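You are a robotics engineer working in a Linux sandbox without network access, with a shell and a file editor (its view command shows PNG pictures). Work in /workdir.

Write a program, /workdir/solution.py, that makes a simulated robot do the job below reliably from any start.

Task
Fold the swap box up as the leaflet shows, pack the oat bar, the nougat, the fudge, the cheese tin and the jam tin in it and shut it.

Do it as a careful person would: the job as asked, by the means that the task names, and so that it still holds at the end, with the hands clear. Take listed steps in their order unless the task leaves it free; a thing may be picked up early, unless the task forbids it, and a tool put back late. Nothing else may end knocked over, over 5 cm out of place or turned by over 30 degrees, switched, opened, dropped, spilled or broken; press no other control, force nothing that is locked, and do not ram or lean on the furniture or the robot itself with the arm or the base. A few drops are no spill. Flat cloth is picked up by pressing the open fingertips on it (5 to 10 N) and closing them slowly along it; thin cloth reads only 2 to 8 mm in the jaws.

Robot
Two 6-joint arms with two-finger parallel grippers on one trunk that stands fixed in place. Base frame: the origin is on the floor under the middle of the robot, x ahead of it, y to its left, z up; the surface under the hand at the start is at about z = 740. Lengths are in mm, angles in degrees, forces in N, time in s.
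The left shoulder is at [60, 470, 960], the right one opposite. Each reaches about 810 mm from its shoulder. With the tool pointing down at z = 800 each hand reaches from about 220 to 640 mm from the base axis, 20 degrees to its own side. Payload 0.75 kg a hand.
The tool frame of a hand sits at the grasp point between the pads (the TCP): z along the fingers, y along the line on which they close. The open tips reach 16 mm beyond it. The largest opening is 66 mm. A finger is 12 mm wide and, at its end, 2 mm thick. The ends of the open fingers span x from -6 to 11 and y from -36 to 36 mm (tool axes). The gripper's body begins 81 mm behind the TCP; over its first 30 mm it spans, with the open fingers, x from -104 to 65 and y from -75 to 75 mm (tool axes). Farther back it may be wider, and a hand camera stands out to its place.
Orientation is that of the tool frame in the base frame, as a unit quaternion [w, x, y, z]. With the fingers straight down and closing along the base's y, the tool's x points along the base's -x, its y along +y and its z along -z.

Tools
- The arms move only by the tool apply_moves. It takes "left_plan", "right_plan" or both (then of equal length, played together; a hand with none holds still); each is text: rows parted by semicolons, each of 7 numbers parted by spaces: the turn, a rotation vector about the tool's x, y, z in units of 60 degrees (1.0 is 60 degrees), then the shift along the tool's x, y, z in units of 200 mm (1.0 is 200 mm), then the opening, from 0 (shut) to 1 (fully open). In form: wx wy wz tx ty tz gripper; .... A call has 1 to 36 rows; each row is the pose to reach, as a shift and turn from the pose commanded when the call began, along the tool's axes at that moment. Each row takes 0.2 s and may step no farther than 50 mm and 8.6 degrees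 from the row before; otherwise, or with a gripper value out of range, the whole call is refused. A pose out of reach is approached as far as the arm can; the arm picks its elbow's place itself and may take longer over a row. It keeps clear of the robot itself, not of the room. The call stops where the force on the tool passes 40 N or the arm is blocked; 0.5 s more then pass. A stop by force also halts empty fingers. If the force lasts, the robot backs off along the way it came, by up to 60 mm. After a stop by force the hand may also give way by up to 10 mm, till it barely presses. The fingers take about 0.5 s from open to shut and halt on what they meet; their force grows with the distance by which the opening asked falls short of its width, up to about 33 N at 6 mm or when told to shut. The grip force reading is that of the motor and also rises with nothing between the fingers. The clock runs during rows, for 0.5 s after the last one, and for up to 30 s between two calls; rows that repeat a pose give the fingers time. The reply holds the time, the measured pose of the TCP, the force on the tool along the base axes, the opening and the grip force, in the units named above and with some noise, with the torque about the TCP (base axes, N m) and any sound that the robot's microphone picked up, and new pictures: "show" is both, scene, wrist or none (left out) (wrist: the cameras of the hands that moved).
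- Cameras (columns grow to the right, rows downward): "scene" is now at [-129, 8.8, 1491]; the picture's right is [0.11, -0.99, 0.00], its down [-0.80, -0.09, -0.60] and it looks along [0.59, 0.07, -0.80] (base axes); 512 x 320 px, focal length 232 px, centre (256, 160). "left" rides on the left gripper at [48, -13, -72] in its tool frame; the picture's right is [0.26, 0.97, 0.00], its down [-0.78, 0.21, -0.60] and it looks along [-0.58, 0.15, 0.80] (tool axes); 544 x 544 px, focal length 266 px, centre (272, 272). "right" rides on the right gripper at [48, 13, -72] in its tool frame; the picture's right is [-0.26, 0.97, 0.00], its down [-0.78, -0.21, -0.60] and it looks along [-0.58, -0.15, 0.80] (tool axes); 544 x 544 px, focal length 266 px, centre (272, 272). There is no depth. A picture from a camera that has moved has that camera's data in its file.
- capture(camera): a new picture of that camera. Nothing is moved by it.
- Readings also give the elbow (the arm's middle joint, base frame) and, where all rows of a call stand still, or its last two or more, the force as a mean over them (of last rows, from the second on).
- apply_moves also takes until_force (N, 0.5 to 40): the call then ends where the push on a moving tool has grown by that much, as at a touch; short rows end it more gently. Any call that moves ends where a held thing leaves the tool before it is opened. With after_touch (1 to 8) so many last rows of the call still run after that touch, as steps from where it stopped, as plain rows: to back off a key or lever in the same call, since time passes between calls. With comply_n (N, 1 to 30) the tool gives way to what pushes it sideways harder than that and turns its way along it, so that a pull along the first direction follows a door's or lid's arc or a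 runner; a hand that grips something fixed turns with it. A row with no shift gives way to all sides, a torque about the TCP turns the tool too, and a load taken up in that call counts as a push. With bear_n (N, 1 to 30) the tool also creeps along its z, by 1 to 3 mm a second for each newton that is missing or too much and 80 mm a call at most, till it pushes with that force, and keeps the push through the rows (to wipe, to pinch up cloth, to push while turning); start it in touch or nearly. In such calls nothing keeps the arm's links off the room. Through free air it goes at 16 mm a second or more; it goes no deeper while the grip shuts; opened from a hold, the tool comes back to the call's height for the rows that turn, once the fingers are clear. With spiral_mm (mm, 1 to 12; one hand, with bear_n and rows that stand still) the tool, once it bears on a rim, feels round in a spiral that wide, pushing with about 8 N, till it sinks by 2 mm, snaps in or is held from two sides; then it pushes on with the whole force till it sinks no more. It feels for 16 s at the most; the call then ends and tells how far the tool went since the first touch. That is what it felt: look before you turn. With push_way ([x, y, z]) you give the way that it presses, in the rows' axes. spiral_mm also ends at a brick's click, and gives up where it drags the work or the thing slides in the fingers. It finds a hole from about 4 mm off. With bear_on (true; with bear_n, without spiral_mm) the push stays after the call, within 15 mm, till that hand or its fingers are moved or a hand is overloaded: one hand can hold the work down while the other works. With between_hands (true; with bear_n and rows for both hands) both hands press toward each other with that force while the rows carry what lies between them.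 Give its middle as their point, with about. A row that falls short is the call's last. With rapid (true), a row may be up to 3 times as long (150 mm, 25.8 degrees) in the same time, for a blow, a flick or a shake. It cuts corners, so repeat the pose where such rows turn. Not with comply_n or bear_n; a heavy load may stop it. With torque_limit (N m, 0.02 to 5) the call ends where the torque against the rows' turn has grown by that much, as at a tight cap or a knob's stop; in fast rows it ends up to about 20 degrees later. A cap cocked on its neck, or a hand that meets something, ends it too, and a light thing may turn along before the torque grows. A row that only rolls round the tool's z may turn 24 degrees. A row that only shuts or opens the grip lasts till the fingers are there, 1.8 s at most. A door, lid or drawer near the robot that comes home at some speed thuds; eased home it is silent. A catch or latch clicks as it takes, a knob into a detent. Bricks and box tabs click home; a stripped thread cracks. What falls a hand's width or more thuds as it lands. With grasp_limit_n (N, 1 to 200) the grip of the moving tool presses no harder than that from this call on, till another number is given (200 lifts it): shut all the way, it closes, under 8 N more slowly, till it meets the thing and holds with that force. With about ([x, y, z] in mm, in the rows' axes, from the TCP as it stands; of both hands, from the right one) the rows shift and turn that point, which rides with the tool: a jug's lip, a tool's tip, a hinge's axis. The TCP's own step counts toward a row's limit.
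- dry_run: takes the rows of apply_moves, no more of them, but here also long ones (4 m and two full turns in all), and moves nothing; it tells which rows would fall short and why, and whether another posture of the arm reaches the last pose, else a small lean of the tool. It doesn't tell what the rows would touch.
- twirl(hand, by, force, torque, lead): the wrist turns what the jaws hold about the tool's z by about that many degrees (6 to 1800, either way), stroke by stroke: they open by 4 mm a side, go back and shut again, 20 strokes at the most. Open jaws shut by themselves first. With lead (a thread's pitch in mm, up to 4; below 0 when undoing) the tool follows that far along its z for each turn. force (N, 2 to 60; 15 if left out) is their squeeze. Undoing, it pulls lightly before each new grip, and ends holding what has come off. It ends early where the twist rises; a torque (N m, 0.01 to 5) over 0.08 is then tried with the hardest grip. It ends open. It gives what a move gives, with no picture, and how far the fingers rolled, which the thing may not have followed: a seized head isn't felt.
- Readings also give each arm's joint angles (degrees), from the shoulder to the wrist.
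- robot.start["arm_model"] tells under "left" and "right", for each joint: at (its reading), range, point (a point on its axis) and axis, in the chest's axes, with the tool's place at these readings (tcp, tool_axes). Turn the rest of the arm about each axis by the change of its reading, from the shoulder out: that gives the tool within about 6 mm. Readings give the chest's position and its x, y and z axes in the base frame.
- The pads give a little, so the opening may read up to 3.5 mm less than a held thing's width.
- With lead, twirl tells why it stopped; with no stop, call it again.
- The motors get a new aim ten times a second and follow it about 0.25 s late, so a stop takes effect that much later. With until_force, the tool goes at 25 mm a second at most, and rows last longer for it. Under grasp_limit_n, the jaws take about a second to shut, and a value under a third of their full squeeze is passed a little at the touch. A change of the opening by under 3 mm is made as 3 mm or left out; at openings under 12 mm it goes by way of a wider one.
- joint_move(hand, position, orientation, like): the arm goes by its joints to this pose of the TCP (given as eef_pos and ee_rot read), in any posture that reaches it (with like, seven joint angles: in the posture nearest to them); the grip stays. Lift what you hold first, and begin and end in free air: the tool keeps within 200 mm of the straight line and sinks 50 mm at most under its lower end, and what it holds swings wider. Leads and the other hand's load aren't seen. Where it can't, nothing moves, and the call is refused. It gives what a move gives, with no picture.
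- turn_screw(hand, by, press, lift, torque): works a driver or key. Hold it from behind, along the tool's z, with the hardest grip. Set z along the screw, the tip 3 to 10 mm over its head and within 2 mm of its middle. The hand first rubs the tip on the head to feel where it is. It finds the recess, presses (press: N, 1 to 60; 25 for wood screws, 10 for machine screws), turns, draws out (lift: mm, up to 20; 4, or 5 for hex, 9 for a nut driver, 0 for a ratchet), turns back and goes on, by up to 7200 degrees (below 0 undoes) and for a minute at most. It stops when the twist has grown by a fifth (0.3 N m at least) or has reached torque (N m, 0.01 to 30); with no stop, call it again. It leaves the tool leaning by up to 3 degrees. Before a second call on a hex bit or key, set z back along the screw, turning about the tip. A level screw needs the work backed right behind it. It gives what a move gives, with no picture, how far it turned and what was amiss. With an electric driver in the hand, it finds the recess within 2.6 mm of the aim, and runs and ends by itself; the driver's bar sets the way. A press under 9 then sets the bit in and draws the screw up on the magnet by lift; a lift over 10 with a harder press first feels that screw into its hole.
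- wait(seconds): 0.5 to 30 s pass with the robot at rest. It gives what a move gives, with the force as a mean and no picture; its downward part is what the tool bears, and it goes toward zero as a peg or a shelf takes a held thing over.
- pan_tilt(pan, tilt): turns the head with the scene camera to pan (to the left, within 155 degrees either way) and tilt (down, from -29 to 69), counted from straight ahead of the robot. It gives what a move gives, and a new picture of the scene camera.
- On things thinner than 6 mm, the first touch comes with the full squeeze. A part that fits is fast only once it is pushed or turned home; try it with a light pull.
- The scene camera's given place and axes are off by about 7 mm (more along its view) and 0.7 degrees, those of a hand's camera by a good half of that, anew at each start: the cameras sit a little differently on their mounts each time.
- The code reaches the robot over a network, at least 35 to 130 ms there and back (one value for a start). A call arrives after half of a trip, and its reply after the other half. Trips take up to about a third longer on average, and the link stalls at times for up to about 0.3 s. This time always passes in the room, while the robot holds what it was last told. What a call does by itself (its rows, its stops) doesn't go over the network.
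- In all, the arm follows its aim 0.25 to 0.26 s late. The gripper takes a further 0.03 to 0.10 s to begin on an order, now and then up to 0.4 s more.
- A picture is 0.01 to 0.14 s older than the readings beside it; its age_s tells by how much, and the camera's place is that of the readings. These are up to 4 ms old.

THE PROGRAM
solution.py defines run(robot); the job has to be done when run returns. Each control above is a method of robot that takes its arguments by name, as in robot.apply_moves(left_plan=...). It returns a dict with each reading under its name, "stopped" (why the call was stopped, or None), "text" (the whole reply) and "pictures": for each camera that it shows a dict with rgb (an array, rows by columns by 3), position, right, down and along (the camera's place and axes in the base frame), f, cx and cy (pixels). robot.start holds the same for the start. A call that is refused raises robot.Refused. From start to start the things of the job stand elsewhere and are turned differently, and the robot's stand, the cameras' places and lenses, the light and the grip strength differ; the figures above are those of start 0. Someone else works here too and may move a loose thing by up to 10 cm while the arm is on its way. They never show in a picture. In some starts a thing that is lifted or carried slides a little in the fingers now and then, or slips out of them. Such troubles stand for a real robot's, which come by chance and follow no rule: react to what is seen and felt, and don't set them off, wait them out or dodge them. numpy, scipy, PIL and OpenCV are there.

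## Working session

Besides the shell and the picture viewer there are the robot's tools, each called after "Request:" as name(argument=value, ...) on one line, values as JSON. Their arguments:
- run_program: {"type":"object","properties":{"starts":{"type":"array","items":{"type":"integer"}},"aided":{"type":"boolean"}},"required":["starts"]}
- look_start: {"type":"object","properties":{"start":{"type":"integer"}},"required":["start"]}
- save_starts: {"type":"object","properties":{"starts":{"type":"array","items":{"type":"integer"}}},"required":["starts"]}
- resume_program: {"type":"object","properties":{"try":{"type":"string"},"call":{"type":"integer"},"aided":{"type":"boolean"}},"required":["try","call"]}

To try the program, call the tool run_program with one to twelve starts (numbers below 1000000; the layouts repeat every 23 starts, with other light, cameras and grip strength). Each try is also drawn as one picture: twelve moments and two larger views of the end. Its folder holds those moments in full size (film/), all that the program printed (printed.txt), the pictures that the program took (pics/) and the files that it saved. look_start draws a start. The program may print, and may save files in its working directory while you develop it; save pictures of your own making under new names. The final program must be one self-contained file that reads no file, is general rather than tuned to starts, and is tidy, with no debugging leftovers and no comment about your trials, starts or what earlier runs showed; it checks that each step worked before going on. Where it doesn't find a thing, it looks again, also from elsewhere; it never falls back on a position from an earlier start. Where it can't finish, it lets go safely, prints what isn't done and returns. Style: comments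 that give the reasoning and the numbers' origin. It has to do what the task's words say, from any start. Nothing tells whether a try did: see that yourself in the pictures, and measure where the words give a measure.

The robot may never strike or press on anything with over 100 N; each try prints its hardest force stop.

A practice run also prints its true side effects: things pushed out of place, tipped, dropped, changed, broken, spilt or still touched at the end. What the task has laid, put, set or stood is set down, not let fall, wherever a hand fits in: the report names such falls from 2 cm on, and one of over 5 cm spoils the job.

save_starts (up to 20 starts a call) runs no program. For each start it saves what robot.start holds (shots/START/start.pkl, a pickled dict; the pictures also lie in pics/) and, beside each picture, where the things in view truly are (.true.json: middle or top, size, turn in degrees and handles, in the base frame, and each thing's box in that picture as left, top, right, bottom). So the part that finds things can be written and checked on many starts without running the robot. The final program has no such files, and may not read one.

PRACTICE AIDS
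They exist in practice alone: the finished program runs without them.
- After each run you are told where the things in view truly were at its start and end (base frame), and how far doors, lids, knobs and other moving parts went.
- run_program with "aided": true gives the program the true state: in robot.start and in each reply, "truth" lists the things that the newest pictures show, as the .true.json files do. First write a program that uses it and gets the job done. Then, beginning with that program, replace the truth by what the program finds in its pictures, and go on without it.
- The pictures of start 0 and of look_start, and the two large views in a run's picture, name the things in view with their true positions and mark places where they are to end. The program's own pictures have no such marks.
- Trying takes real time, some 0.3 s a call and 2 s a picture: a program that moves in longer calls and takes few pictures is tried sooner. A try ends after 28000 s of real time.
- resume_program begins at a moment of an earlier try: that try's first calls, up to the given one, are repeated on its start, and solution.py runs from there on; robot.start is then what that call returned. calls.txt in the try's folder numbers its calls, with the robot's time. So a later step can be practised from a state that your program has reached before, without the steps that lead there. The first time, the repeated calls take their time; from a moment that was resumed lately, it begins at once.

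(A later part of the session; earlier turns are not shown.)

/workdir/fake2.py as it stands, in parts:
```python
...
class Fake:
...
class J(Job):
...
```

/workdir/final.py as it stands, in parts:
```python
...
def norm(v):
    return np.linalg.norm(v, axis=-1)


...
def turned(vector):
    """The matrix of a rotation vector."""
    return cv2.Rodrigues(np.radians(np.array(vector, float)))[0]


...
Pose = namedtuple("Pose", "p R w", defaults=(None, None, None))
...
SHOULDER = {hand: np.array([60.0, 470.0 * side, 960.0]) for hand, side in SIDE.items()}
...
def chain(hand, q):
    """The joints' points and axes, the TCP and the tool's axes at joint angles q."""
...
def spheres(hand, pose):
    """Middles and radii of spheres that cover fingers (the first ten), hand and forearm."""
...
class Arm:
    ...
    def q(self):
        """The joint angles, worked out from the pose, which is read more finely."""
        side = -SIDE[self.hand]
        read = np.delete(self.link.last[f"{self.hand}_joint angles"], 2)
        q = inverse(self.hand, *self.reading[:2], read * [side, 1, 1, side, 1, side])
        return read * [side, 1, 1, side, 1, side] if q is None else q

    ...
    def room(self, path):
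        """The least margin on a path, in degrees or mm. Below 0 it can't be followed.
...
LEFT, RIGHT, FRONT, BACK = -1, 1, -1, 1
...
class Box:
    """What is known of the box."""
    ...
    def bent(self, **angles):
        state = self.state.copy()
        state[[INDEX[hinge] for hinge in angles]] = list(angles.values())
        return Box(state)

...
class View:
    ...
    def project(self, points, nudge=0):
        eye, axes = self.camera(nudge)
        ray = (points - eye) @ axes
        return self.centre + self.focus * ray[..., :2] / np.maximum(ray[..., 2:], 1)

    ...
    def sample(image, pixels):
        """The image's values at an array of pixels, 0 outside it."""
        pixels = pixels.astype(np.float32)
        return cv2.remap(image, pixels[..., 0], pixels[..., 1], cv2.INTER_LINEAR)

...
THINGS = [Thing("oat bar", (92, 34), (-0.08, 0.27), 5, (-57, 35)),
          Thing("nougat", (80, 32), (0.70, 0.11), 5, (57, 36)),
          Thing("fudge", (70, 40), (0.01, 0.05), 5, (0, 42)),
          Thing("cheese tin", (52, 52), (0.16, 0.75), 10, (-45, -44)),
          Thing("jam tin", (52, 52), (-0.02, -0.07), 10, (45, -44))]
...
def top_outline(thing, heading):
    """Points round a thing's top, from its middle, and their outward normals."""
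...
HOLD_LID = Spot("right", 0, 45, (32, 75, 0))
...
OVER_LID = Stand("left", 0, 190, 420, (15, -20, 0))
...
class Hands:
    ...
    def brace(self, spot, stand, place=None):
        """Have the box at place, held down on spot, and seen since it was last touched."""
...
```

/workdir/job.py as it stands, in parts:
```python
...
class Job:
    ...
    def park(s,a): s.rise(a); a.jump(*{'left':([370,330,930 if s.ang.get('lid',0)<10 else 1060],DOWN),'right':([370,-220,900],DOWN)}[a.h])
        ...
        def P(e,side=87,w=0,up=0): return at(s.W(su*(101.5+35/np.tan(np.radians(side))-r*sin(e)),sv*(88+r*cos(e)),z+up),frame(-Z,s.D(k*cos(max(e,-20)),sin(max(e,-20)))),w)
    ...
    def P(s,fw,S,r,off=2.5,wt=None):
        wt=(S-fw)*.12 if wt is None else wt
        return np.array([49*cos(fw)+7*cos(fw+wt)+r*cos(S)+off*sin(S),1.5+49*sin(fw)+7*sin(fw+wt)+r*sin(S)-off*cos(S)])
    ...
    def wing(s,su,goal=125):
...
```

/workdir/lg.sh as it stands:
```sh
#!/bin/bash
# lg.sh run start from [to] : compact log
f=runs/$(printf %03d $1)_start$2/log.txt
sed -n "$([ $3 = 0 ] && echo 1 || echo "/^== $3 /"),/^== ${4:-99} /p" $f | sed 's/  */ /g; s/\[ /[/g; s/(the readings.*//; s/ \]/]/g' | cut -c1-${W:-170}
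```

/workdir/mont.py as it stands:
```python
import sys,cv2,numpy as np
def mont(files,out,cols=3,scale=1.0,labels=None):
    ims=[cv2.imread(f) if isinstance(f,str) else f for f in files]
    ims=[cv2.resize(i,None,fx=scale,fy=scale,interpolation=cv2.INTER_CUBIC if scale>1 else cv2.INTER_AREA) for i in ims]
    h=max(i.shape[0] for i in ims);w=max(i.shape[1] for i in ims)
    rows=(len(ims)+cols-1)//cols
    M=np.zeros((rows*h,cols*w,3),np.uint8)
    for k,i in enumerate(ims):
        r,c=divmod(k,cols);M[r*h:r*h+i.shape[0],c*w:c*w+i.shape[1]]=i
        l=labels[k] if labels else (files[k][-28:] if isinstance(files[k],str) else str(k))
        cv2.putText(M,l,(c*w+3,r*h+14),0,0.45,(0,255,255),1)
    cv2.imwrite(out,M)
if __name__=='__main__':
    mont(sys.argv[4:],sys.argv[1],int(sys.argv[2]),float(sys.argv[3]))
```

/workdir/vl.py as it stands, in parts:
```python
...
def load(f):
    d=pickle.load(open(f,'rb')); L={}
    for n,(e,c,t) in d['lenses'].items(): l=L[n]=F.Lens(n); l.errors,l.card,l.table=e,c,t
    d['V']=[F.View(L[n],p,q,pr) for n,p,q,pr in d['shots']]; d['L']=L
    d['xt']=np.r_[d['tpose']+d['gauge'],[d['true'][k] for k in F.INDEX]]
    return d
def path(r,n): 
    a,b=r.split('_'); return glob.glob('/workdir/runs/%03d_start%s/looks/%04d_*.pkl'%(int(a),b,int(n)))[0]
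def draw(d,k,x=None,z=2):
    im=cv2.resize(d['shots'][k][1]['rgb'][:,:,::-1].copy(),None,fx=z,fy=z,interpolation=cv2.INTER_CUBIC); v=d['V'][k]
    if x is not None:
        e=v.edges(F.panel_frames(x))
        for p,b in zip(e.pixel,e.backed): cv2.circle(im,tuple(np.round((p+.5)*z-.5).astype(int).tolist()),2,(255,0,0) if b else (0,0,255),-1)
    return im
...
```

```bash
cd /workdir; W=140 ./lg.sh 81 5 11 12 | head -64
```

```text
== 11 left_wing @432 t887
-- try @432
#435 wing:1554 L e[1 1 0] F[3 1 3] w65.9 
#436 wing:1555 L e[1 1 0] F[1 2 4] w1.9 
#437 wing:1556 L e[-3 1 -1] F[-3 1 3] w2.1 flap=-17 Lw=122
#438 wing:1557 L e[-1 0 0] F[0 -1 -6] w29.8 flap=-7 Lw=62
#441 look [402 55 5] d[1.4 -0.4 0.] 139/165 141/154 0/0 bw:27/28 Lw:61/62 
-- try @441
#444 squeeze:1523<wing L e[-22 58 28] F[3 3 3] w65.5 !!left hand out of reach, approached as far as the arm can: row 1 (row 1: the arm would
#444 TROUBLE a pose is out of reach ['squeeze:1523', 'wing']
#445 back_off:1158<recover L e[-1 -1 0] F[2 0 -5] w65.5 
#446 back_off:1159<recover L e[-2 -10 -1] F[2 -6 -7] w65.5 !!left hand out of reach, approached as far as the arm can: row 4 (row 4: the arm
#446 TROUBLE a pose is out of reach ['back_off:1159', 'recover']
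#447 back_off:1158<recover L e[1 3 2] F[-1 -2 -7] w65.5 
#448 back_off:1159<recover L e[2 3 2] F[-1 -2 -6] w65.5 
#450 back_off:1159<recover R e[-3 -9 -20] F[9 11 -4] w0.0 bw=26 box[392 41 5]
#454 look [397 39 5] d[1.3 0.9 -0.3] 168/224 110/110 bw:23/26 Lw:59/62 
-- try @454
#462 look [399 40 5] d[1.8 -0.5 -0.2] 141/169 146/156 0/0 
#463 reach:1140<squeeze L e[3 1 1] F[2 0 3] w65.5 box[393 44 5]
#465 squeeze:1523<wing L e[-22 60 24] F[0 1 4] w65.5 !!left hand out of reach, approached as far as the arm can: row 1 (row 1: the arm would
#465 TROUBLE a pose is out of reach ['squeeze:1523', 'wing']
#466 back_off:1158<recover L e[-1 -2 0] F[-1 0 -6] w65.5 
#467 back_off:1159<recover L e[-1 -7 -1] F[-1 -3 -8] w65.5 !!left hand out of reach, approached as far as the arm can: row 4 (row 4: the arm
#467 TROUBLE a pose is out of reach ['back_off:1159', 'recover']
#468 back_off:1158<recover L e[1 2 2] F[-1 -2 -6] w65.5 
#469 back_off:1159<recover L e[2 -19 -6] F[0 -3 -8] w65.5 !!left hand out of reach, approached as far as the arm can: row 1 (row 1: the arm 
#470 back_off:1159<recover L e[2 -19 -6] F[0 -3 -8] w65.5 !!left hand out of reach, approached as far as the arm can: row 1 (row 1: the arm 
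#470 TROUBLE a pose is out of reach ['back_off:1159', 'recover']
#471 back_off:1158<recover L e[2 2 1] F[-1 -2 -7] w65.5 
#472 back_off:1159<recover L e[3 -9 -2] F[1 -5 -7] w65.5 !!left hand out of reach, approached as far as the arm can: row 3 (row 3: the arm w
#472 TROUBLE a pose is out of reach ['back_off:1159', 'recover']
#473 back_off:1159<recover R e[-8 -4 -21] F[8 10 -6] w0.0 box[385 32 5]
#478 look [391 30 4] d[1. 0.5 -0.6] 166/222 108/108 bw:23/25 Lw:59/62 
-- try @478
#482 pinch_wall:1248<carry R e[-1 -1 -3] F[2 3 7] w8.4 
#483 carry:1264<wing R e[2 -3 -1] F[-7 -8 0] w8.4 box[398 50 2]
#484 release_wall:1253<carry R e[1 -3 -1] F[-6 -8 1] w8.4 
#485 release_wall:1254<carry R e[2 -2 0] F[-9 -10 2] w26.5 
#488 look [404 47 2] d[2.1 -0. -0.4] 133/178 153/161 25/28 
#493 brace:1193<wing R e[0 -1 0] F[1 1 20] w0.0 box[398 52 3]
#495 look [405 49 2] d[2. -0.9 -0.3] 142/170 149/157 0/0 
#498 squeeze:1523<wing L e[-1 0 1] F[-3 0 3] w65.5 
#499 squeeze:1525<wing L e[1 1 -1] F[3 2 -8] w54.8 bw=30
#500 squeeze:1526<wing L e[-6 1 0] F[-7 4 -3] w29.0 lid=-1 Lw=99 box[401 51 0]
#501 squeeze:1526<wing L e[-3 1 0] F[-9 5 -1] w29.0 
#502 squeeze:1528<wing L e[-4 2 -1] F[-8 4 5] w2.9 lid=-5 flap=-4 Lw=172
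#503 squeeze:1533<wing L e[-1 1 0] F[-1 -2 -6] w65.7 lid=-3 Lw=93
#506 look [408 46 -2] d[2. -1. -0.1] 144/171 149/157 0/0 bw:27/29 Lw:93/93 
-- try @506
#509 squeeze:1523<wing L e[-1 0 -1] F[-4 0 3] w65.7 
#510 squeeze:1525<wing L e[0 -1 0] F[5 2 -7] w54.0 bw=33 lid=-1
#511 squeeze:1526<wing L e[-3 -2 -3] F[-6 -1 -2] w27.1 bw=30 flap=-2 Lw=130
#512 squeeze:1528<wing L e[-4 0 -3] F[-9 3 3] w5.5 bw=32 lid=-3 flap=-4 Lw=172
#513 squeeze:1533<wing L e[-1 -1 0] F[-1 -2 -6] w65.9 bw=27 Lw=98
#514 rise:1132<reach L e[-3 0 -1] F[0 -1 -5] w65.9 box[402 50 -2]
#516 look [408 46 -2] d[1.6 -1.1 0.] 143/171 148/157 0/0 bw:25/27 Lw:93/98 
== 12 flap @516 t1060
```

```bash
cd /workdir; for s in 3 5 11; do echo START $s; W=130 ./lg.sh 81 $s 13 18 | grep -E 'sight|==|try|TROUB|!!|pack:18(0[5-9]|1[89]|20)' | sed 's/ z7.*tilt/ t/; s/ F\[[^]]*\]//'; done | cut -c1-110
```

```text
START 3
== 13 packing the oat bar @463 t908
-- try @463
#478 sight oat bar [357. -177.] 74 mark 0.83 uv[13. -232.] d[-1.5 -1.4] t0
#478 sight nougat [471. -199.] 168 mark 0.34 uv[127. -257.] d[11.5 -26.4] t0
#478 sight fudge [392. -186.] 32 mark 0.30 uv[48. -242.] d[-141.5 -71.4] t0
#478 sight cheese tin [327. -331.] 90 mark 0.93 uv[-21. -385.] d[1.5 0.6] t0
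#478 sight jam tin [450. -334.] 90 mark 0.79 uv[102. -392.] d[1.5 -0.4] t0
#481 sight oat bar [358. -177.] 74 mark 0.76 uv[14. -232.] d[-0.5 -1.4] t0
#483 pack:1805 R e[4 1 0] w33.7 
#488 pack:1819 R e[3 0 -1] w41.4 
#489 pack:1820 R e[1 0 2] w41.4 
#490 sight oat bar [282.5 86.3] 93 mark 0.42 uv[-54. 33.] d[0. -0.1] t0
#490 sight oat bar [282.5 86.3] 93 mark 0.42 uv[-54. 33.] d[0. -0.1] t0
-- try @490
#493 sight nougat [457. -172.] 80 mark 0.39 uv[113. -230.] d[-2.5 0.6] t0
#495 sight nougat [458. -172.] 81 mark 0.91 uv[114. -230.] d[-1.5 0.6] t0
#495 sight fudge [531. -116.] 117 mark 0.88 uv[189. -176.] d[-2.5 -1.4] t0
#497 sight oat bar [283.4 87.9] 93 mark 0.55 uv[-53. 34.] d[0.9 1.5] t0
#499 sight oat bar [305. -449.] 90 mark 0.33 uv[-46. -503.] d[22.5 -535.4] t0
#503 sight oat bar [198. -71.] 88 mark 0.34 uv[-143. -122.] d[-84.5 -157.4] t0
#505 sight oat bar [670. -495.] 102 mark 0.40 uv[318. -559.] d[387.5 -581.4] t0
#508 sight oat bar [282.4 87.9] 93 mark 0.50 uv[-54. 34.] d[-0.1 1.5] t0
#508 sight oat bar [282.4 87.9] 93 mark 0.50 uv[-54. 34.] d[-0.1 1.5] t0
-- try @508
#515 sight oat bar [282.4 86.9] 93 mark 0.58 uv[-54. 33.] d[-0.1 0.5] t0
#523 sight oat bar [675. -495.] 102 mark 0.41 uv[323. -559.] d[392.5 -581.4] t0
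#526 sight oat bar [282.4 87.9] 93 mark 0.51 uv[-54. 34.] d[-0.1 1.5] t0
== 14 packing the nougat @526 t1012
-- try @526
#530 sight nougat [459. -175.] 82 mark 0.88 uv[115. -233.] d[-0.5 -2.4] t0
#532 pack:1805 R e[3 3 1] w31.4 
#537 pack:1819 R e[0 2 0] w39.6 box[341 49 3]
#538 pack:1820 R e[-1 1 1] w39.6 
#539 sight nougat [393.4 91.4] 90 mark 0.86 uv[57. 35.] d[-1.1 0.] t0
== 15 packing the fudge @539 t1036
-- try @539
#543 sight fudge [534. -117.] 117 mark 0.79 uv[192. -177.] d[0.5 -2.4] t0
#545 pack:1805 R e[2 7 -1] w39.6 
#550 pack:1819 R e[1 4 0] w47.7 
#551 pack:1820 R e[-1 2 -1] w47.7 
#552 sight fudge [335.3 95.9] 92 mark 0.79 uv[-1. 41.] d[-1.2 -1.5] t0
== 16 packing the cheese tin @552 t1058
-- try @552
#556 sight cheese tin [325. -332.] 90 mark 0.93 uv[-23. -386.] d[-0.5 -0.4] t0
#558 pack:1805 R e[2 -1 -1] w51.1 
#563 pack:1819 R e[-1 -1 -2] w58.8 
#564 pack:1820 R e[-1 0 4] w58.8 
#565 sight cheese tin [290.6 8.7] 90 mark 0.89 uv[-48. -45.] d[-1.9 -1.7] t0
== 17 packing the jam tin @565 t1082
-- try @565
#569 sight jam tin [448. -335.] 90 mark 0.94 uv[100. -393.] d[-0.5 -1.4] t0
#571 pack:1805 R e[0 0 -3] w51.1 
#576 pack:1819 R e[-3 0 0] w58.8 
#577 pack:1820 R e[-1 3 6] w58.8 
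#578 sight jam tin [380.6 13.1] 90 mark 0.83 uv[42. -43.] d[-0.9 -0.3] t0
== 18 shutting the lid @578 t1105
START 5
== 13 packing the oat bar @525 t1080
-- try @525
#540 sight oat bar [302. -196.] 111 mark 0.72 uv[-40. -250.] d[-4.8 -0.] t0
#540 sight nougat [382. -199.] 64 mark 0.62 uv[39. -255.] d[-4.8 -1.] t0
#540 sight fudge [337. -183.] 68 mark 0.32 uv[-5. -238.] d[-171.8 -56.] t0
#540 sight cheese tin [355. -326.] 90 mark 0.86 uv[8. -381.] d[-6.8 -0.] t0
#540 sight jam tin [458. -333.] 90 mark 0.83 uv[111. -392.] d[-5.8 -1.] t0
#543 sight oat bar [305. -197.] 111 mark 0.78 uv[-37. -251.] d[-1.8 -1.] t0
#545 pack:1805 R e[-1 0 -1] w33.8 
#551 pack:1819 R e[3 -1 -1] w41.8 
#552 pack:1820 R e[2 -2 -3] w41.8 
#553 sight oat bar [278.3 86.7] 92 mark 0.52 uv[-54. 34.] d[-0.5 -0.3] t0
== 14 packing the nougat @553 t1132
-- try @553
#557 sight nougat [381. -186.] 132 mark 0.00 uv[39. -242.] d[-48.8 94.] t0
#557 sight nougat [423. -283.] 64 mark 0.50 uv[77. -341.] d[-6.8 -3.] t0
-- try @557
#561 sight nougat [425. -283.] 64 mark 0.91 uv[79. -341.] d[-4.8 -3.] t0
#563 pack:1805 R e[2 1 1] w31.5 
#568 pack:1819 R e[-1 -1 0] w39.5 box[331 55 3]
#569 pack:1820 R e[-1 -2 3] w39.7 
#570 sight nougat [388.2 90.8] 90 mark 0.85 uv[56. 34.] d[-0.6 -1.2] t0
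== 15 packing the fudge @570 t1163
-- try @570
#573 sight fudge [415. -84.] 80 mark 0.33 uv[77. -142.] d[-93.8 43.] t0
#575 sight fudge [505. -129.] 126 mark 0.87 uv[165. -190.] d[-3.8 -2.] t0
#578 sight fudge [508. -130.] 124 mark 0.76 uv[168. -191.] d[-0.8 -3.] t0
#580 pack:1805 R e[0 0 -1] w39.7 
#585 pack:1819 R e[1 2 0] w47.7 
#586 pack:1820 R e[2 1 3] w47.7 
#587 sight fudge [332. 96.8] 92 mark 0.90 uv[0. 42.] d[-0.8 -2.3] t0
== 16 packing the cheese tin @587 t1198
-- try @587
#591 sight cheese tin [357. -326.] 90 mark 0.92 uv[10. -381.] d[-4.8 -0.] t0
#593 pack:1805 R e[-1 -1 -2] w50.4 
#598 pack:1819 R e[0 0 -1] w58.6 
#599 pack:1820 R e[1 4 4] w58.6 
#600 sight cheese tin [290.1 9.2] 90 mark 0.86 uv[-45. -44.] d[-1.7 -0.8] t0
== 17 packing the jam tin @600 t1223
-- try @600
#604 sight jam tin [479. -321.] 90 mark 0.88 uv[132. -381.] d[-1.8 -1.] t0
-- try @604
#608 sight jam tin [476. -321.] 90 mark 0.87 uv[129. -381.] d[-4.8 -1.] t0
#610 pack:1805 R e[-1 2 -2] w51.2 
#615 pack:1819 R e[-1 1 -2] w59.2 
#616 pack:1820 R e[2 5 7] w59.2 
#617 sight jam tin [380. 10.4] 90 mark 0.82 uv[45. -46.] d[-0.8 -1.6] t0
== 18 shutting the lid @617 t1252
START 11
== 13 packing the oat bar @467 t939
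-- try @467
#482 sight oat bar [255. -235.] 94 mark 0.77 uv[-91. -286.] d[-0.3 1.2] t0
#482 sight nougat [419. -175.] 102 mark 0.54 uv[75. -233.] d[-3.3 0.2] t0
#482 sight fudge [217. -372.] 3 mark 0.42 uv[-135. -422.] d[-286.3 -244.8] t0
#482 sight cheese tin [293. -353.] 90 mark 0.95 uv[-58. -406.] d[1.7 -0.8] t0
#482 sight jam tin [400. -333.] 90 mark 0.92 uv[50. -390.] d[0.7 1.2] t0
#485 sight oat bar [256. -237.] 93 mark 0.85 uv[-91. -288.] d[0.7 -0.8] t0
#487 pack:1805 R e[1 1 -1] w34.8 
#492 pack:1819 R e[0 -2 -2] w42.6 
#493 pack:1820 R e[0 -1 4] w42.6 
#494 sight oat bar [278.3 87.5] 93 mark 0.67 uv[-56. 35.] d[-1. 0.7] t0
== 14 packing the nougat @494 t986
-- try @494
#498 sight nougat [423. -178.] 102 mark 0.85 uv[79. -236.] d[0.7 -2.8] t0
#500 pack:1805 R e[0 1 0] w31.8 
#505 pack:1819 R e[0 0 1] w39.6 Rs=89 box[337 49 3]
#506 pack:1820 R e[-2 0 2] w39.6 
#507 sight nougat [390.2 92.8] 92 mark 0.91 uv[56. 36.] d[-1.1 -1.] t0
== 15 packing the fudge @507 t1012
-- try @507
#510 sight fudge [218. -374.] 177 mark 0.43 uv[-134. -424.] d[-285.3 -246.8] t0
#512 sight fudge [502. -130.] 104 mark 0.91 uv[159. -191.] d[-1.3 -2.8] t0
#515 sight fudge [504. -131.] 104 mark 0.82 uv[161. -192.] d[0.7 -3.8] t0
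#517 pack:1805 R e[4 1 -1] w39.6 
#522 pack:1819 R e[4 -2 0] w47.4 box[335 49 2]
#523 pack:1820 R e[1 -2 1] w47.7 
#524 sight fudge [335. 97.6] 92 mark 0.86 uv[1. 43.] d[-1.3 -1.2] t0
== 16 packing the cheese tin @524 t1044
-- try @524
#528 sight cheese tin [290. -351.] 90 mark 0.93 uv[-61. -404.] d[-1.3 1.2] t0
#530 pack:1805 R e[1 0 -1] w50.7 
#535 pack:1819 R e[-2 -2 -2] w58.5 
#536 pack:1820 R e[-1 0 5] w58.5 
#537 sight cheese tin [290.3 6.] 90 mark 0.90 uv[-47. -47.] d[-1. 1.2] t0
== 17 packing the jam tin @537 t1068
-- try @537
#541 sight jam tin [400. -335.] 90 mark 0.94 uv[50. -392.] d[0.7 -0.8] t0
#543 pack:1805 R e[0 0 -1] w0.0 
#543 TROUBLE the jam tin isn't in the jaws ['pack:1808']
-- try @547
#550 sight jam tin [464. -327.] 90 mark 0.78 uv[107. -386.] d[0.7 1.2] t0
#553 sight jam tin [463. -328.] 90 mark 0.91 uv[106. -387.] d[-0.3 0.2] t0
#555 pack:1805 R e[1 0 -1] w50.7 
#560 pack:1819 R e[-3 0 -1] w58.5 
#561 pack:1820 R e[-2 2 6] w58.5 
#562 sight jam tin [380.1 11.] 90 mark 0.81 uv[42. -44.] d[-0.2 0.2] t0
== 18 shutting the lid @562 t1118
```

```bash
cd /workdir; grep -E '^#(444|446) sq|^#446 back' runs/081_start5/log.txt | cut -c1-300; grep -n -m3 'out of reach' runs/081_start5/calls.txt | cut -c1-700; python3 - <<'E'
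from vl import *; from final import *
ims=[]
for a in ['81_3:490','81_5:553','81_11:494','81_3:481','81_5:543','81_11:485']:
    d=load(path(*a.split(':'))); v=d['V'][-1]; t=d['things']['oat bar']; c=np.r_[t['centre'][:2]+d['gauge'][:2],t['centre'][2]+9]
    pts,n=top_outline(THINGS[0],t['yaw']); px=v.project(c+pts-n*4)[None]; po=v.project(c+pts+n*3)[None]
    print(a,np.round(np.median(v.sample(v.hue,px)[0],0)-v.lens.table,2).tolist(),np.round(np.median(v.sample(v.hue,po)[0],0)-v.lens.table,2).tolist(),np.round(v.lens.card-v.lens.table,2).tolist(),np.round(v.lens.table,2).tolist())
    ims.append(draw(d,-1,None,1))
mont(ims,'/tmp/m.png',3,.8)
E
```

```text
#444 squeeze:1523<wing L e[-22  58  28] F[3 3 3] w65.5  !!left hand out of reach, approached as far as the arm can: row 1 (row 1: the arm would meet the robot's body; short by 6.0 mm and 0.0 degrees)
#446 back_off:1159<recover L e[ -2 -10  -1] F[ 2 -6 -7] w65.5  !!left hand out of reach, approached as far as the arm can: row 4 (row 4: the arm would meet the robot's body; short by 7.0 mm and 0.0 degrees)
81_3:490 [-0.11999999731779099, 0.44999998807907104] [0.17000000178813934, 0.2199999988079071] [0.1599999964237213, 0.2199999988079071] [0.07000000029802322, 0.14000000059604645]
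81_5:553 [-0.11999999731779099, 0.4300000071525574] [0.17000000178813934, 0.25999999046325684] [0.1599999964237213, 0.2199999988079071] [0.07000000029802322, 0.10000000149011612]
81_11:494 [-0.10000000149011612, 0.4000000059604645] [0.1599999964237213, 0.25999999046325684] [0.1599999964237213, 0.2199999988079071] [0.009999999776482582, 0.07999999821186066]
81_3:481 [-0.11999999731779099, 0.41999998688697815] [-0.0, -0.009999999776482582] [0.1599999964237213, 0.2199999988079071] [0.07000000029802322, 0.14000000059604645]
81_5:543 [-0.10999999940395355, 0.3499999940395355] [0.009999999776482582, -0.0] [0.1599999964237213, 0.2199999988079071] [0.07000000029802322, 0.10000000149011612]
81_11:485 [-0.10999999940395355, 0.3700000047683716] [-0.009999999776482582, -0.009999999776482582] [0.1599999964237213, 0.2199999988079071] [0.009999999776482582, 0.07999999821186066]
```

View /tmp/m.png

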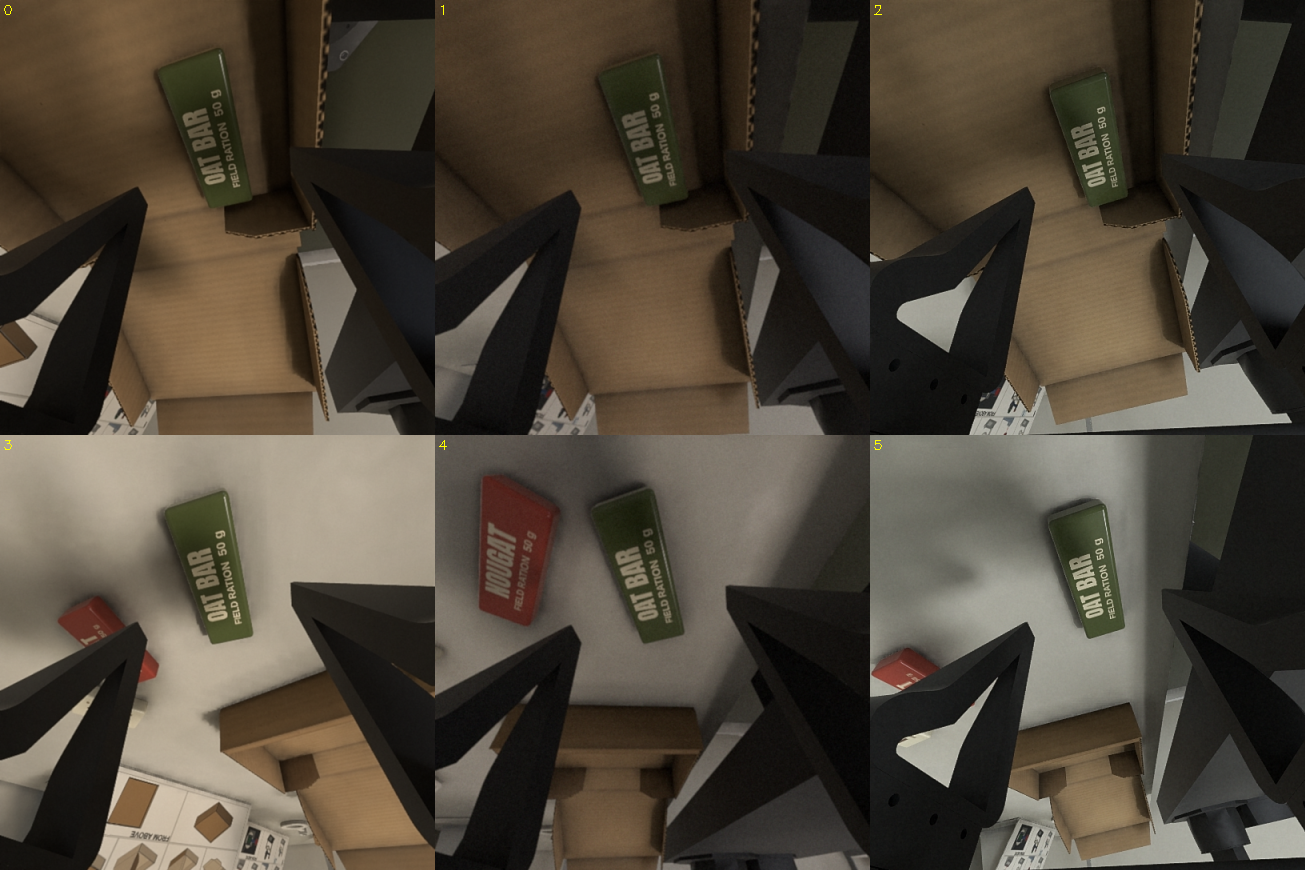

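```bash
cd /workdir; OMP_NUM_THREADS=1 python3 - <<'E'
from vl import *; from final import *
H={t.name:[] for t in THINGS}
for f in sorted(glob.glob('runs/081_*/looks/*thing.pkl')):
    d=load(f); v=d['V'][-1]; th=[t for t in THINGS if t.name==d['name']][0]; t=d['things'].get(th.name)
    if not t or d['half'][0]>30: continue
    c=np.r_[t['centre'][:2]+d['gauge'][:2],t['centre'][2]+9]
    if norm((c-d['middle'])[:2])>20: continue
    pts,n=top_outline(th,t['yaw']); px=v.project(c+pts-n*2.5)[None]
    H[th.name].append(np.r_[np.median(v.sample(v.hue,px)[0],0)-v.lens.table,c[1]>-50])
for k,a in H.items():
    a=np.array(a); print(k,[(np.round(a[a[:,2]==b,:2].mean(0),2).tolist(),np.round(a[a[:,2]==b,:2].std(0),2).tolist()) for b in(0,1)])
E
cat > /tmp/t2.py <<'E'
import sys; sys.path.insert(0,'/workdir')
from fake2 import *
import fake2
def trial(x,y,yaw,su=LEFT):
    f=Fake(5); j=J(f); fake2.job=j; st=np.r_[x,y,yaw,np.zeros(14)]; j.box=Box(st).bent(left_side=90,right_side=90,front_wall=90,back_wall=27,left_wing=61,right_wing=61)
    j.carry=lambda p:None; j.park(j.left); j.park(j.right); rec=[]
    chk=f.chk
    def c(w):
        chk(w); P,r=spheres('left',f.st['left']); e=chain('left',f.q['left'])[0][2]
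        k=(P[:-6,0]-r[:-6]).argmin(); rec.append(np.r_[(norm(P[:-6,:2]-SHOULDER['left'][:2])-r[:-6]).min(),P[k,0]-r[k],P[k,1:],k,f.q['left']])
    j.brace(HOLD_LID,OVER_LID); f.chk=c; br=j.best_roll
    def b(arm,path): r=br(arm,path); print(' roll',r[0,0].round(),[round(arm.room([Pose(p,R@q,w) for p,R,w in path])) for q in(np.eye(3),turned(Z*180))]); return r
    j.best_roll=b; j.wing(su); rec=np.array(rec); print(x,y,yaw,rec[rec[:,0].argmin()],rec[rec[:,1].argmin()])
for a in [(402,55,5),(405,49,2),(430,45,2),(420,45,7)]: trial(*a)
E
python3 /tmp/t2.py; grep -n "def flip" -A12 job.py
```

```text
oat bar [([-0.10000000149011612, 0.3499999940395355], [0.009999999776482582, 0.019999999552965164]), ([-0.09000000357627869, 0.38999998569488525], [0.0, 0.029999999329447746])]
nougat [([0.6800000071525574, 0.10999999940395355], [0.14000000059604645, 0.029999999329447746]), ([0.7599999904632568, 0.17000000178813934], [0.019999999552965164, 0.009999999776482582])]
fudge [([0.009999999776482582, 0.03999999910593033], [0.0, 0.0]), ([0.019999999552965164, 0.05999999865889549], [0.0, 0.0])]
cheese tin [([0.1599999964237213, 0.8100000023841858], [0.009999999776482582, 0.029999999329447746]), ([0.18000000715255737, 0.8100000023841858], [0.0, 0.019999999552965164])]
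jam tin [([-0.019999999552965164, -0.07000000029802322], [0.0, 0.0]), ([-0.009999999776482582, -0.05999999865889549], [0.0, 0.0])]
 roll -1.0 [-40, -7]
  WARN 10 ['reach:1140', 'squeeze:1522', 'wing:1560'] joint left [ 31.  -8. 153. -56.  84. 101.]
  WARN 12 ['squeeze:1523', 'wing:1560'] deck left 2.0
402 55 5 [111. 171. 466. 924.  23.  31.  -2. 154. -57.  80. 107.] [ 162.  163.  328. 1317.   20.  -45.  -29.  109.    7.   85.  -25.]
 roll -1.0 [-21, 11]
405 49 2 [136. 196. 471. 924.  23.  28.   2. 148. -57.  80. 106.] [ 175.  175.  323. 1317.   20.  -44.  -27.  108.    6.   84.  -24.]
 roll -1.0 [4, 23]
430 45 2 [161. 221. 467. 924.  23.  24.   5. 144. -60.  80. 104.] [ 196.  200.  319. 1318.   20.  -40.  -23.  104.    5.   83.  -21.]
 roll -1.0 [-39, -2]
  WARN 10 ['reach:1140', 'squeeze:1522', 'wing:1560'] joint left [ 26.  -9. 154. -61.  81.  99.]
  WARN 12 ['squeeze:1523', 'wing:1560'] deck left 8.0
420 45 7 [116. 174. 448. 925.  23.  27.  -3. 156. -62.  77. 106.] [ 178.  173.  317. 1318.   20.  -45.  -26.  107.    7.   84.  -25.]
198:    def flip(s,H,poses):
199-        """jaws are symmetric: the half turn that keeps the last joint farthest from its ends"""
200-        def worst(M):
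201-            q=ik(H.h,poses[0][0],poses[0][1]@M); m=0
202-            for p,R,w in poses: q=near(H.h,p,R@M,q); m=max(m,abs(q[5]))
203-            low=min((P[10:,2]-r[10:]).min() for P,r in [geo.spheres(H.h,p,R@M,w/66) for p,R,w in poses])-740
204-            deck=min((np.hypot(np.maximum(P[:,0]-175,0),np.maximum(P[:,2]-833,0))-r).min() for P,r in [geo.spheres(H.h,p,R@M,w/66) for p,R,w in poses])
205-            return max(m-160,15-deck,-H.gap([(p,R@M,w) for p,R,w in poses]),50-low)
206-        return min((np.eye(3),rot(Z,180)),key=worst)
207-    def squeeze(s,H,name,h,t,U,n,r=25,depth=28,e0=60,lean=12,off=0,out=0):
208-        """h: top end of the hinge, t: along it toward the hand, U: where the panel points when flat, n: where it points at 90"""
209-        M=np.eye(3)
210-        def Q(A,B,a=-depth,w=None,k=1,du=0,dn=off):
```

```bash
cd /workdir; W=120 ./lg.sh 81 11 18 | head -48; grep -h '^cal' runs/081_start*/log.txt | cut -c1-330
```

```text
== 18 shutting the lid @562 t1118
-- try @562
#564 look [333 53 3] d[-0.9 1.4 0.1] 138/166 113/134 56/60 
#569 pinch_wall:1248<swing_lid R e[-1 1 -2] F[-1 -2 5] w8.4 
#572 swing_lid:1872<shut L e[3 -2 1] F[2 1 3] w0.0 
#573 swing_lid:1873<shut R e[-1 1 -2] F[-3 -5 9] w8.4 
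#574 swing_lid:1874<shut L e[3 2 5] F[-5 6 2] w0.0 lid=16
#575 swing_lid:1877<shut R e[2 0 -2] F[2 0 3] w32.4 
#576 swing_lid:1880<shut L e[2 -3 9] F[-4 5 3] w0.0 bw=91 lid=57
#577 swing_lid:1882<shut R e[1 0 -2] F[5 5 -7] w32.4 
#578 swing_lid:1883<shut L e[3 -2 8] F[-5 5 4] w0.0 lid=63 box[335 51 2]
#579 swing_lid:1884<shut R e[0 1 -1] F[1 2 4] w0.0 lid=70
#580 swing_lid:1886<shut L e[1 -2 2] F[6 -5 -5] w0.0 
#581 tuck_flap:1906<shut R e[0 0 -1] F[1 2 4] w0.0 
#582 tuck_flap:1908<shut L e[2 -2 4] F[-6 5 0] w66.0 
#583 tuck_flap:1909<shut L e[1 0 0] F[-5 7 2] w66.0 box[335 47 3]
#584 tuck_flap:1910<shut L e[-1 1 -12] F[-1 4 10] w66.0 
#585 tuck_flap:1910<shut L e[-1 1 0] F[-2 4 13] w66.0 iw=97
#586 tuck_flap:1911<shut L e[-1 0 0] F[1 5 22] w66.0 
#587 tuck_flap:1912<shut R e[1 0 1] F[8 11 -2] w54.0 
#588 tuck_flap:1914<shut R e[-7 6 1] F[6 3 -2] w37.8 bw=89 lid=73 flap=126
#589 tuck_flap:1914<shut R e[-6 5 1] F[6 4 -3] w37.8 flap=122
#590 tuck_flap:1914<shut R e[-5 4 1] F[2 3 -4] w37.5 lid=71 flap=117
#591 tuck_flap:1914<shut R e[-3 2 1] F[4 5 -2] w37.8 flap=114
#592 tuck_flap:1916<shut R e[-2 2 0] F[-1 -1 4] w35.4 lid=82
#593 tuck_flap:1917<shut R e[0 2 0] F[-6 -8 2] w57.3 Lbe=90 Rbe=89 lid=88 flap=90 box[335 41 2]
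#594 shut:1850 R e[0 1 -1] F[-6 -9 2] w57.3 lid=91 flap=88
#595 shut:1851 R e[0 1 -9] F[1 0 15] w56.7 lid=95 flap=85
#596 shut:1851 R e[0 1 0] F[0 0 13] w57.0 
#597 shut:1852 R e[0 1 0] F[2 3 23] w56.7 
#598 back_off:1158<leave R e[1 1 0] F[0 0 5] w65.4 box[336 45 2]
#599 back_off:1159<leave R e[2 -1 -1] F[0 0 -5] w65.7 
#601 back_off:1158<leave L e[0 0 1] F[-4 6 3] w66.0 
#602 back_off:1159<leave L e[1 -2 1] F[5 -6 -7] w66.0 
#606 shut:1854 R e[-1 -1 -2] F[5 4 -2] w65.7 
#608 look [337 48 2] d[1.9 1.2 -0.2] 139/187 105/121 bw:91/88? lid:76/94 flap:82/85 BADLOOK
-- try @608
#610 look [339 48 2] d[3.8 1.2 -0.] 138/187 73/103 
#613 shut:1850 R e[3 -1 -1] F[-6 -10 1] w56.1 
#614 shut:1851 R e[1 -2 -10] F[-4 -7 15] w55.2 
#615 shut:1851 R e[1 -2 0] F[-3 -6 14] w55.2 
#616 shut:1852 R e[1 -2 0] F[-5 -8 20] w55.5 
#617 back_off:1158<leave R e[2 -2 0] F[-6 -10 4] w65.4 
#618 back_off:1159<leave R e[2 0 1] F[1 0 -6] w65.4 
#622 shut:1854 R e[1 -1 -1] F[6 5 -3] w65.4 
#625 look [338 53 2] d[2.9 6.5 -0.1] 138/186 99/116 bw:91/88 lid:76/95 flap:83/85? BADLOOK
-- try @625
#627 look [340 53 3] d[4.4 6.4 0.2] 137/186 83/114 BADLOOK
cal [383.2  99.8  31.8] [383.9  97.   31.5] 156/156 135/135 120/120 65/65 76/76 20/20 75/75 21/21 102/102 23/23 66/66 130/130 60/60 120/120 119/120 86/86 38/38 [-8.4 -0.9  5.9  0.8 -0.1 -0.1] [-0.2  0.2 -0.   1.7  1.2 -0.4  1.7  0.9 -0.2  5.4 -0.4 -7.4  0.2 -0.2 -0. ] [-1.  -0.2  0.3  3.5  1.2 -3.   6.6 -0.4  1.3  2.2 -2.7 -6.2 
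cal [417.3  77.2  -2.5] [411.   85.3  -1.9] 219/220 184/184 146/146 121/121 100/100 33/33 62/62 38/38 156/156 41/41 97/97 182/184 87/87 164/164 142/142 93/93 42/42 [-1.1  4.8 -8.1  0.4 -0.6  0.1] [-0.4  0.3 -0.7  0.1 -1.2  3.8  0.5 -4.3 -1.6  0.3  2.9 -4.1  0.2 -0.6  0.1] [ 0.6  0.2 -0.2 -3.3 -0.6  2.8  0.4 -0.9  0.1 -2.2  3.4  
cal [364.8 101.7   4. ] [367.3  98.3   4.1] 156/157 153/153 96/96 77/77 88/88 14/14 71/71 23/23 97/97 12/12 59/59 157/160 72/72 128/128 123/123 79/79 34/34 [-5.1 -3.   6.7  0.1 -0.4 -0.3] [-1.   0.2 -0.1  3.3  0.5  1.7 -1.   0.7 -1.  -0.9  0.8 -2.6 -0.1 -0.   0. ] [-0.3  0.1 -0.3  1.   2.6  1.   5.6  2.5 -0.2 -5.   0.2  5.2  0.1
cal [323.8  98.    6.5] [319.  101.    6.9] 136/136 133/133 77/77 94/94 64/64 10/10 82/82 9/9 69/69 27/27 65/65 126/131 50/50 94/94 108/108 77/77 37/38 [-4.2 -0.2  3.1 -0.   0.1  0.1] [ 0.  -0.1  0.2 -1.8 -1.7 -0.4  2.3 -0.2 -0.1 -5.6  0.6  1.6  0.1 -0.3  0. ] [-0.2 -0.  -0.2 -0.4  0.9 -2.1  2.1  0.3 -0.1 -4.  -0.4  6.6 -0.2 -0.
```

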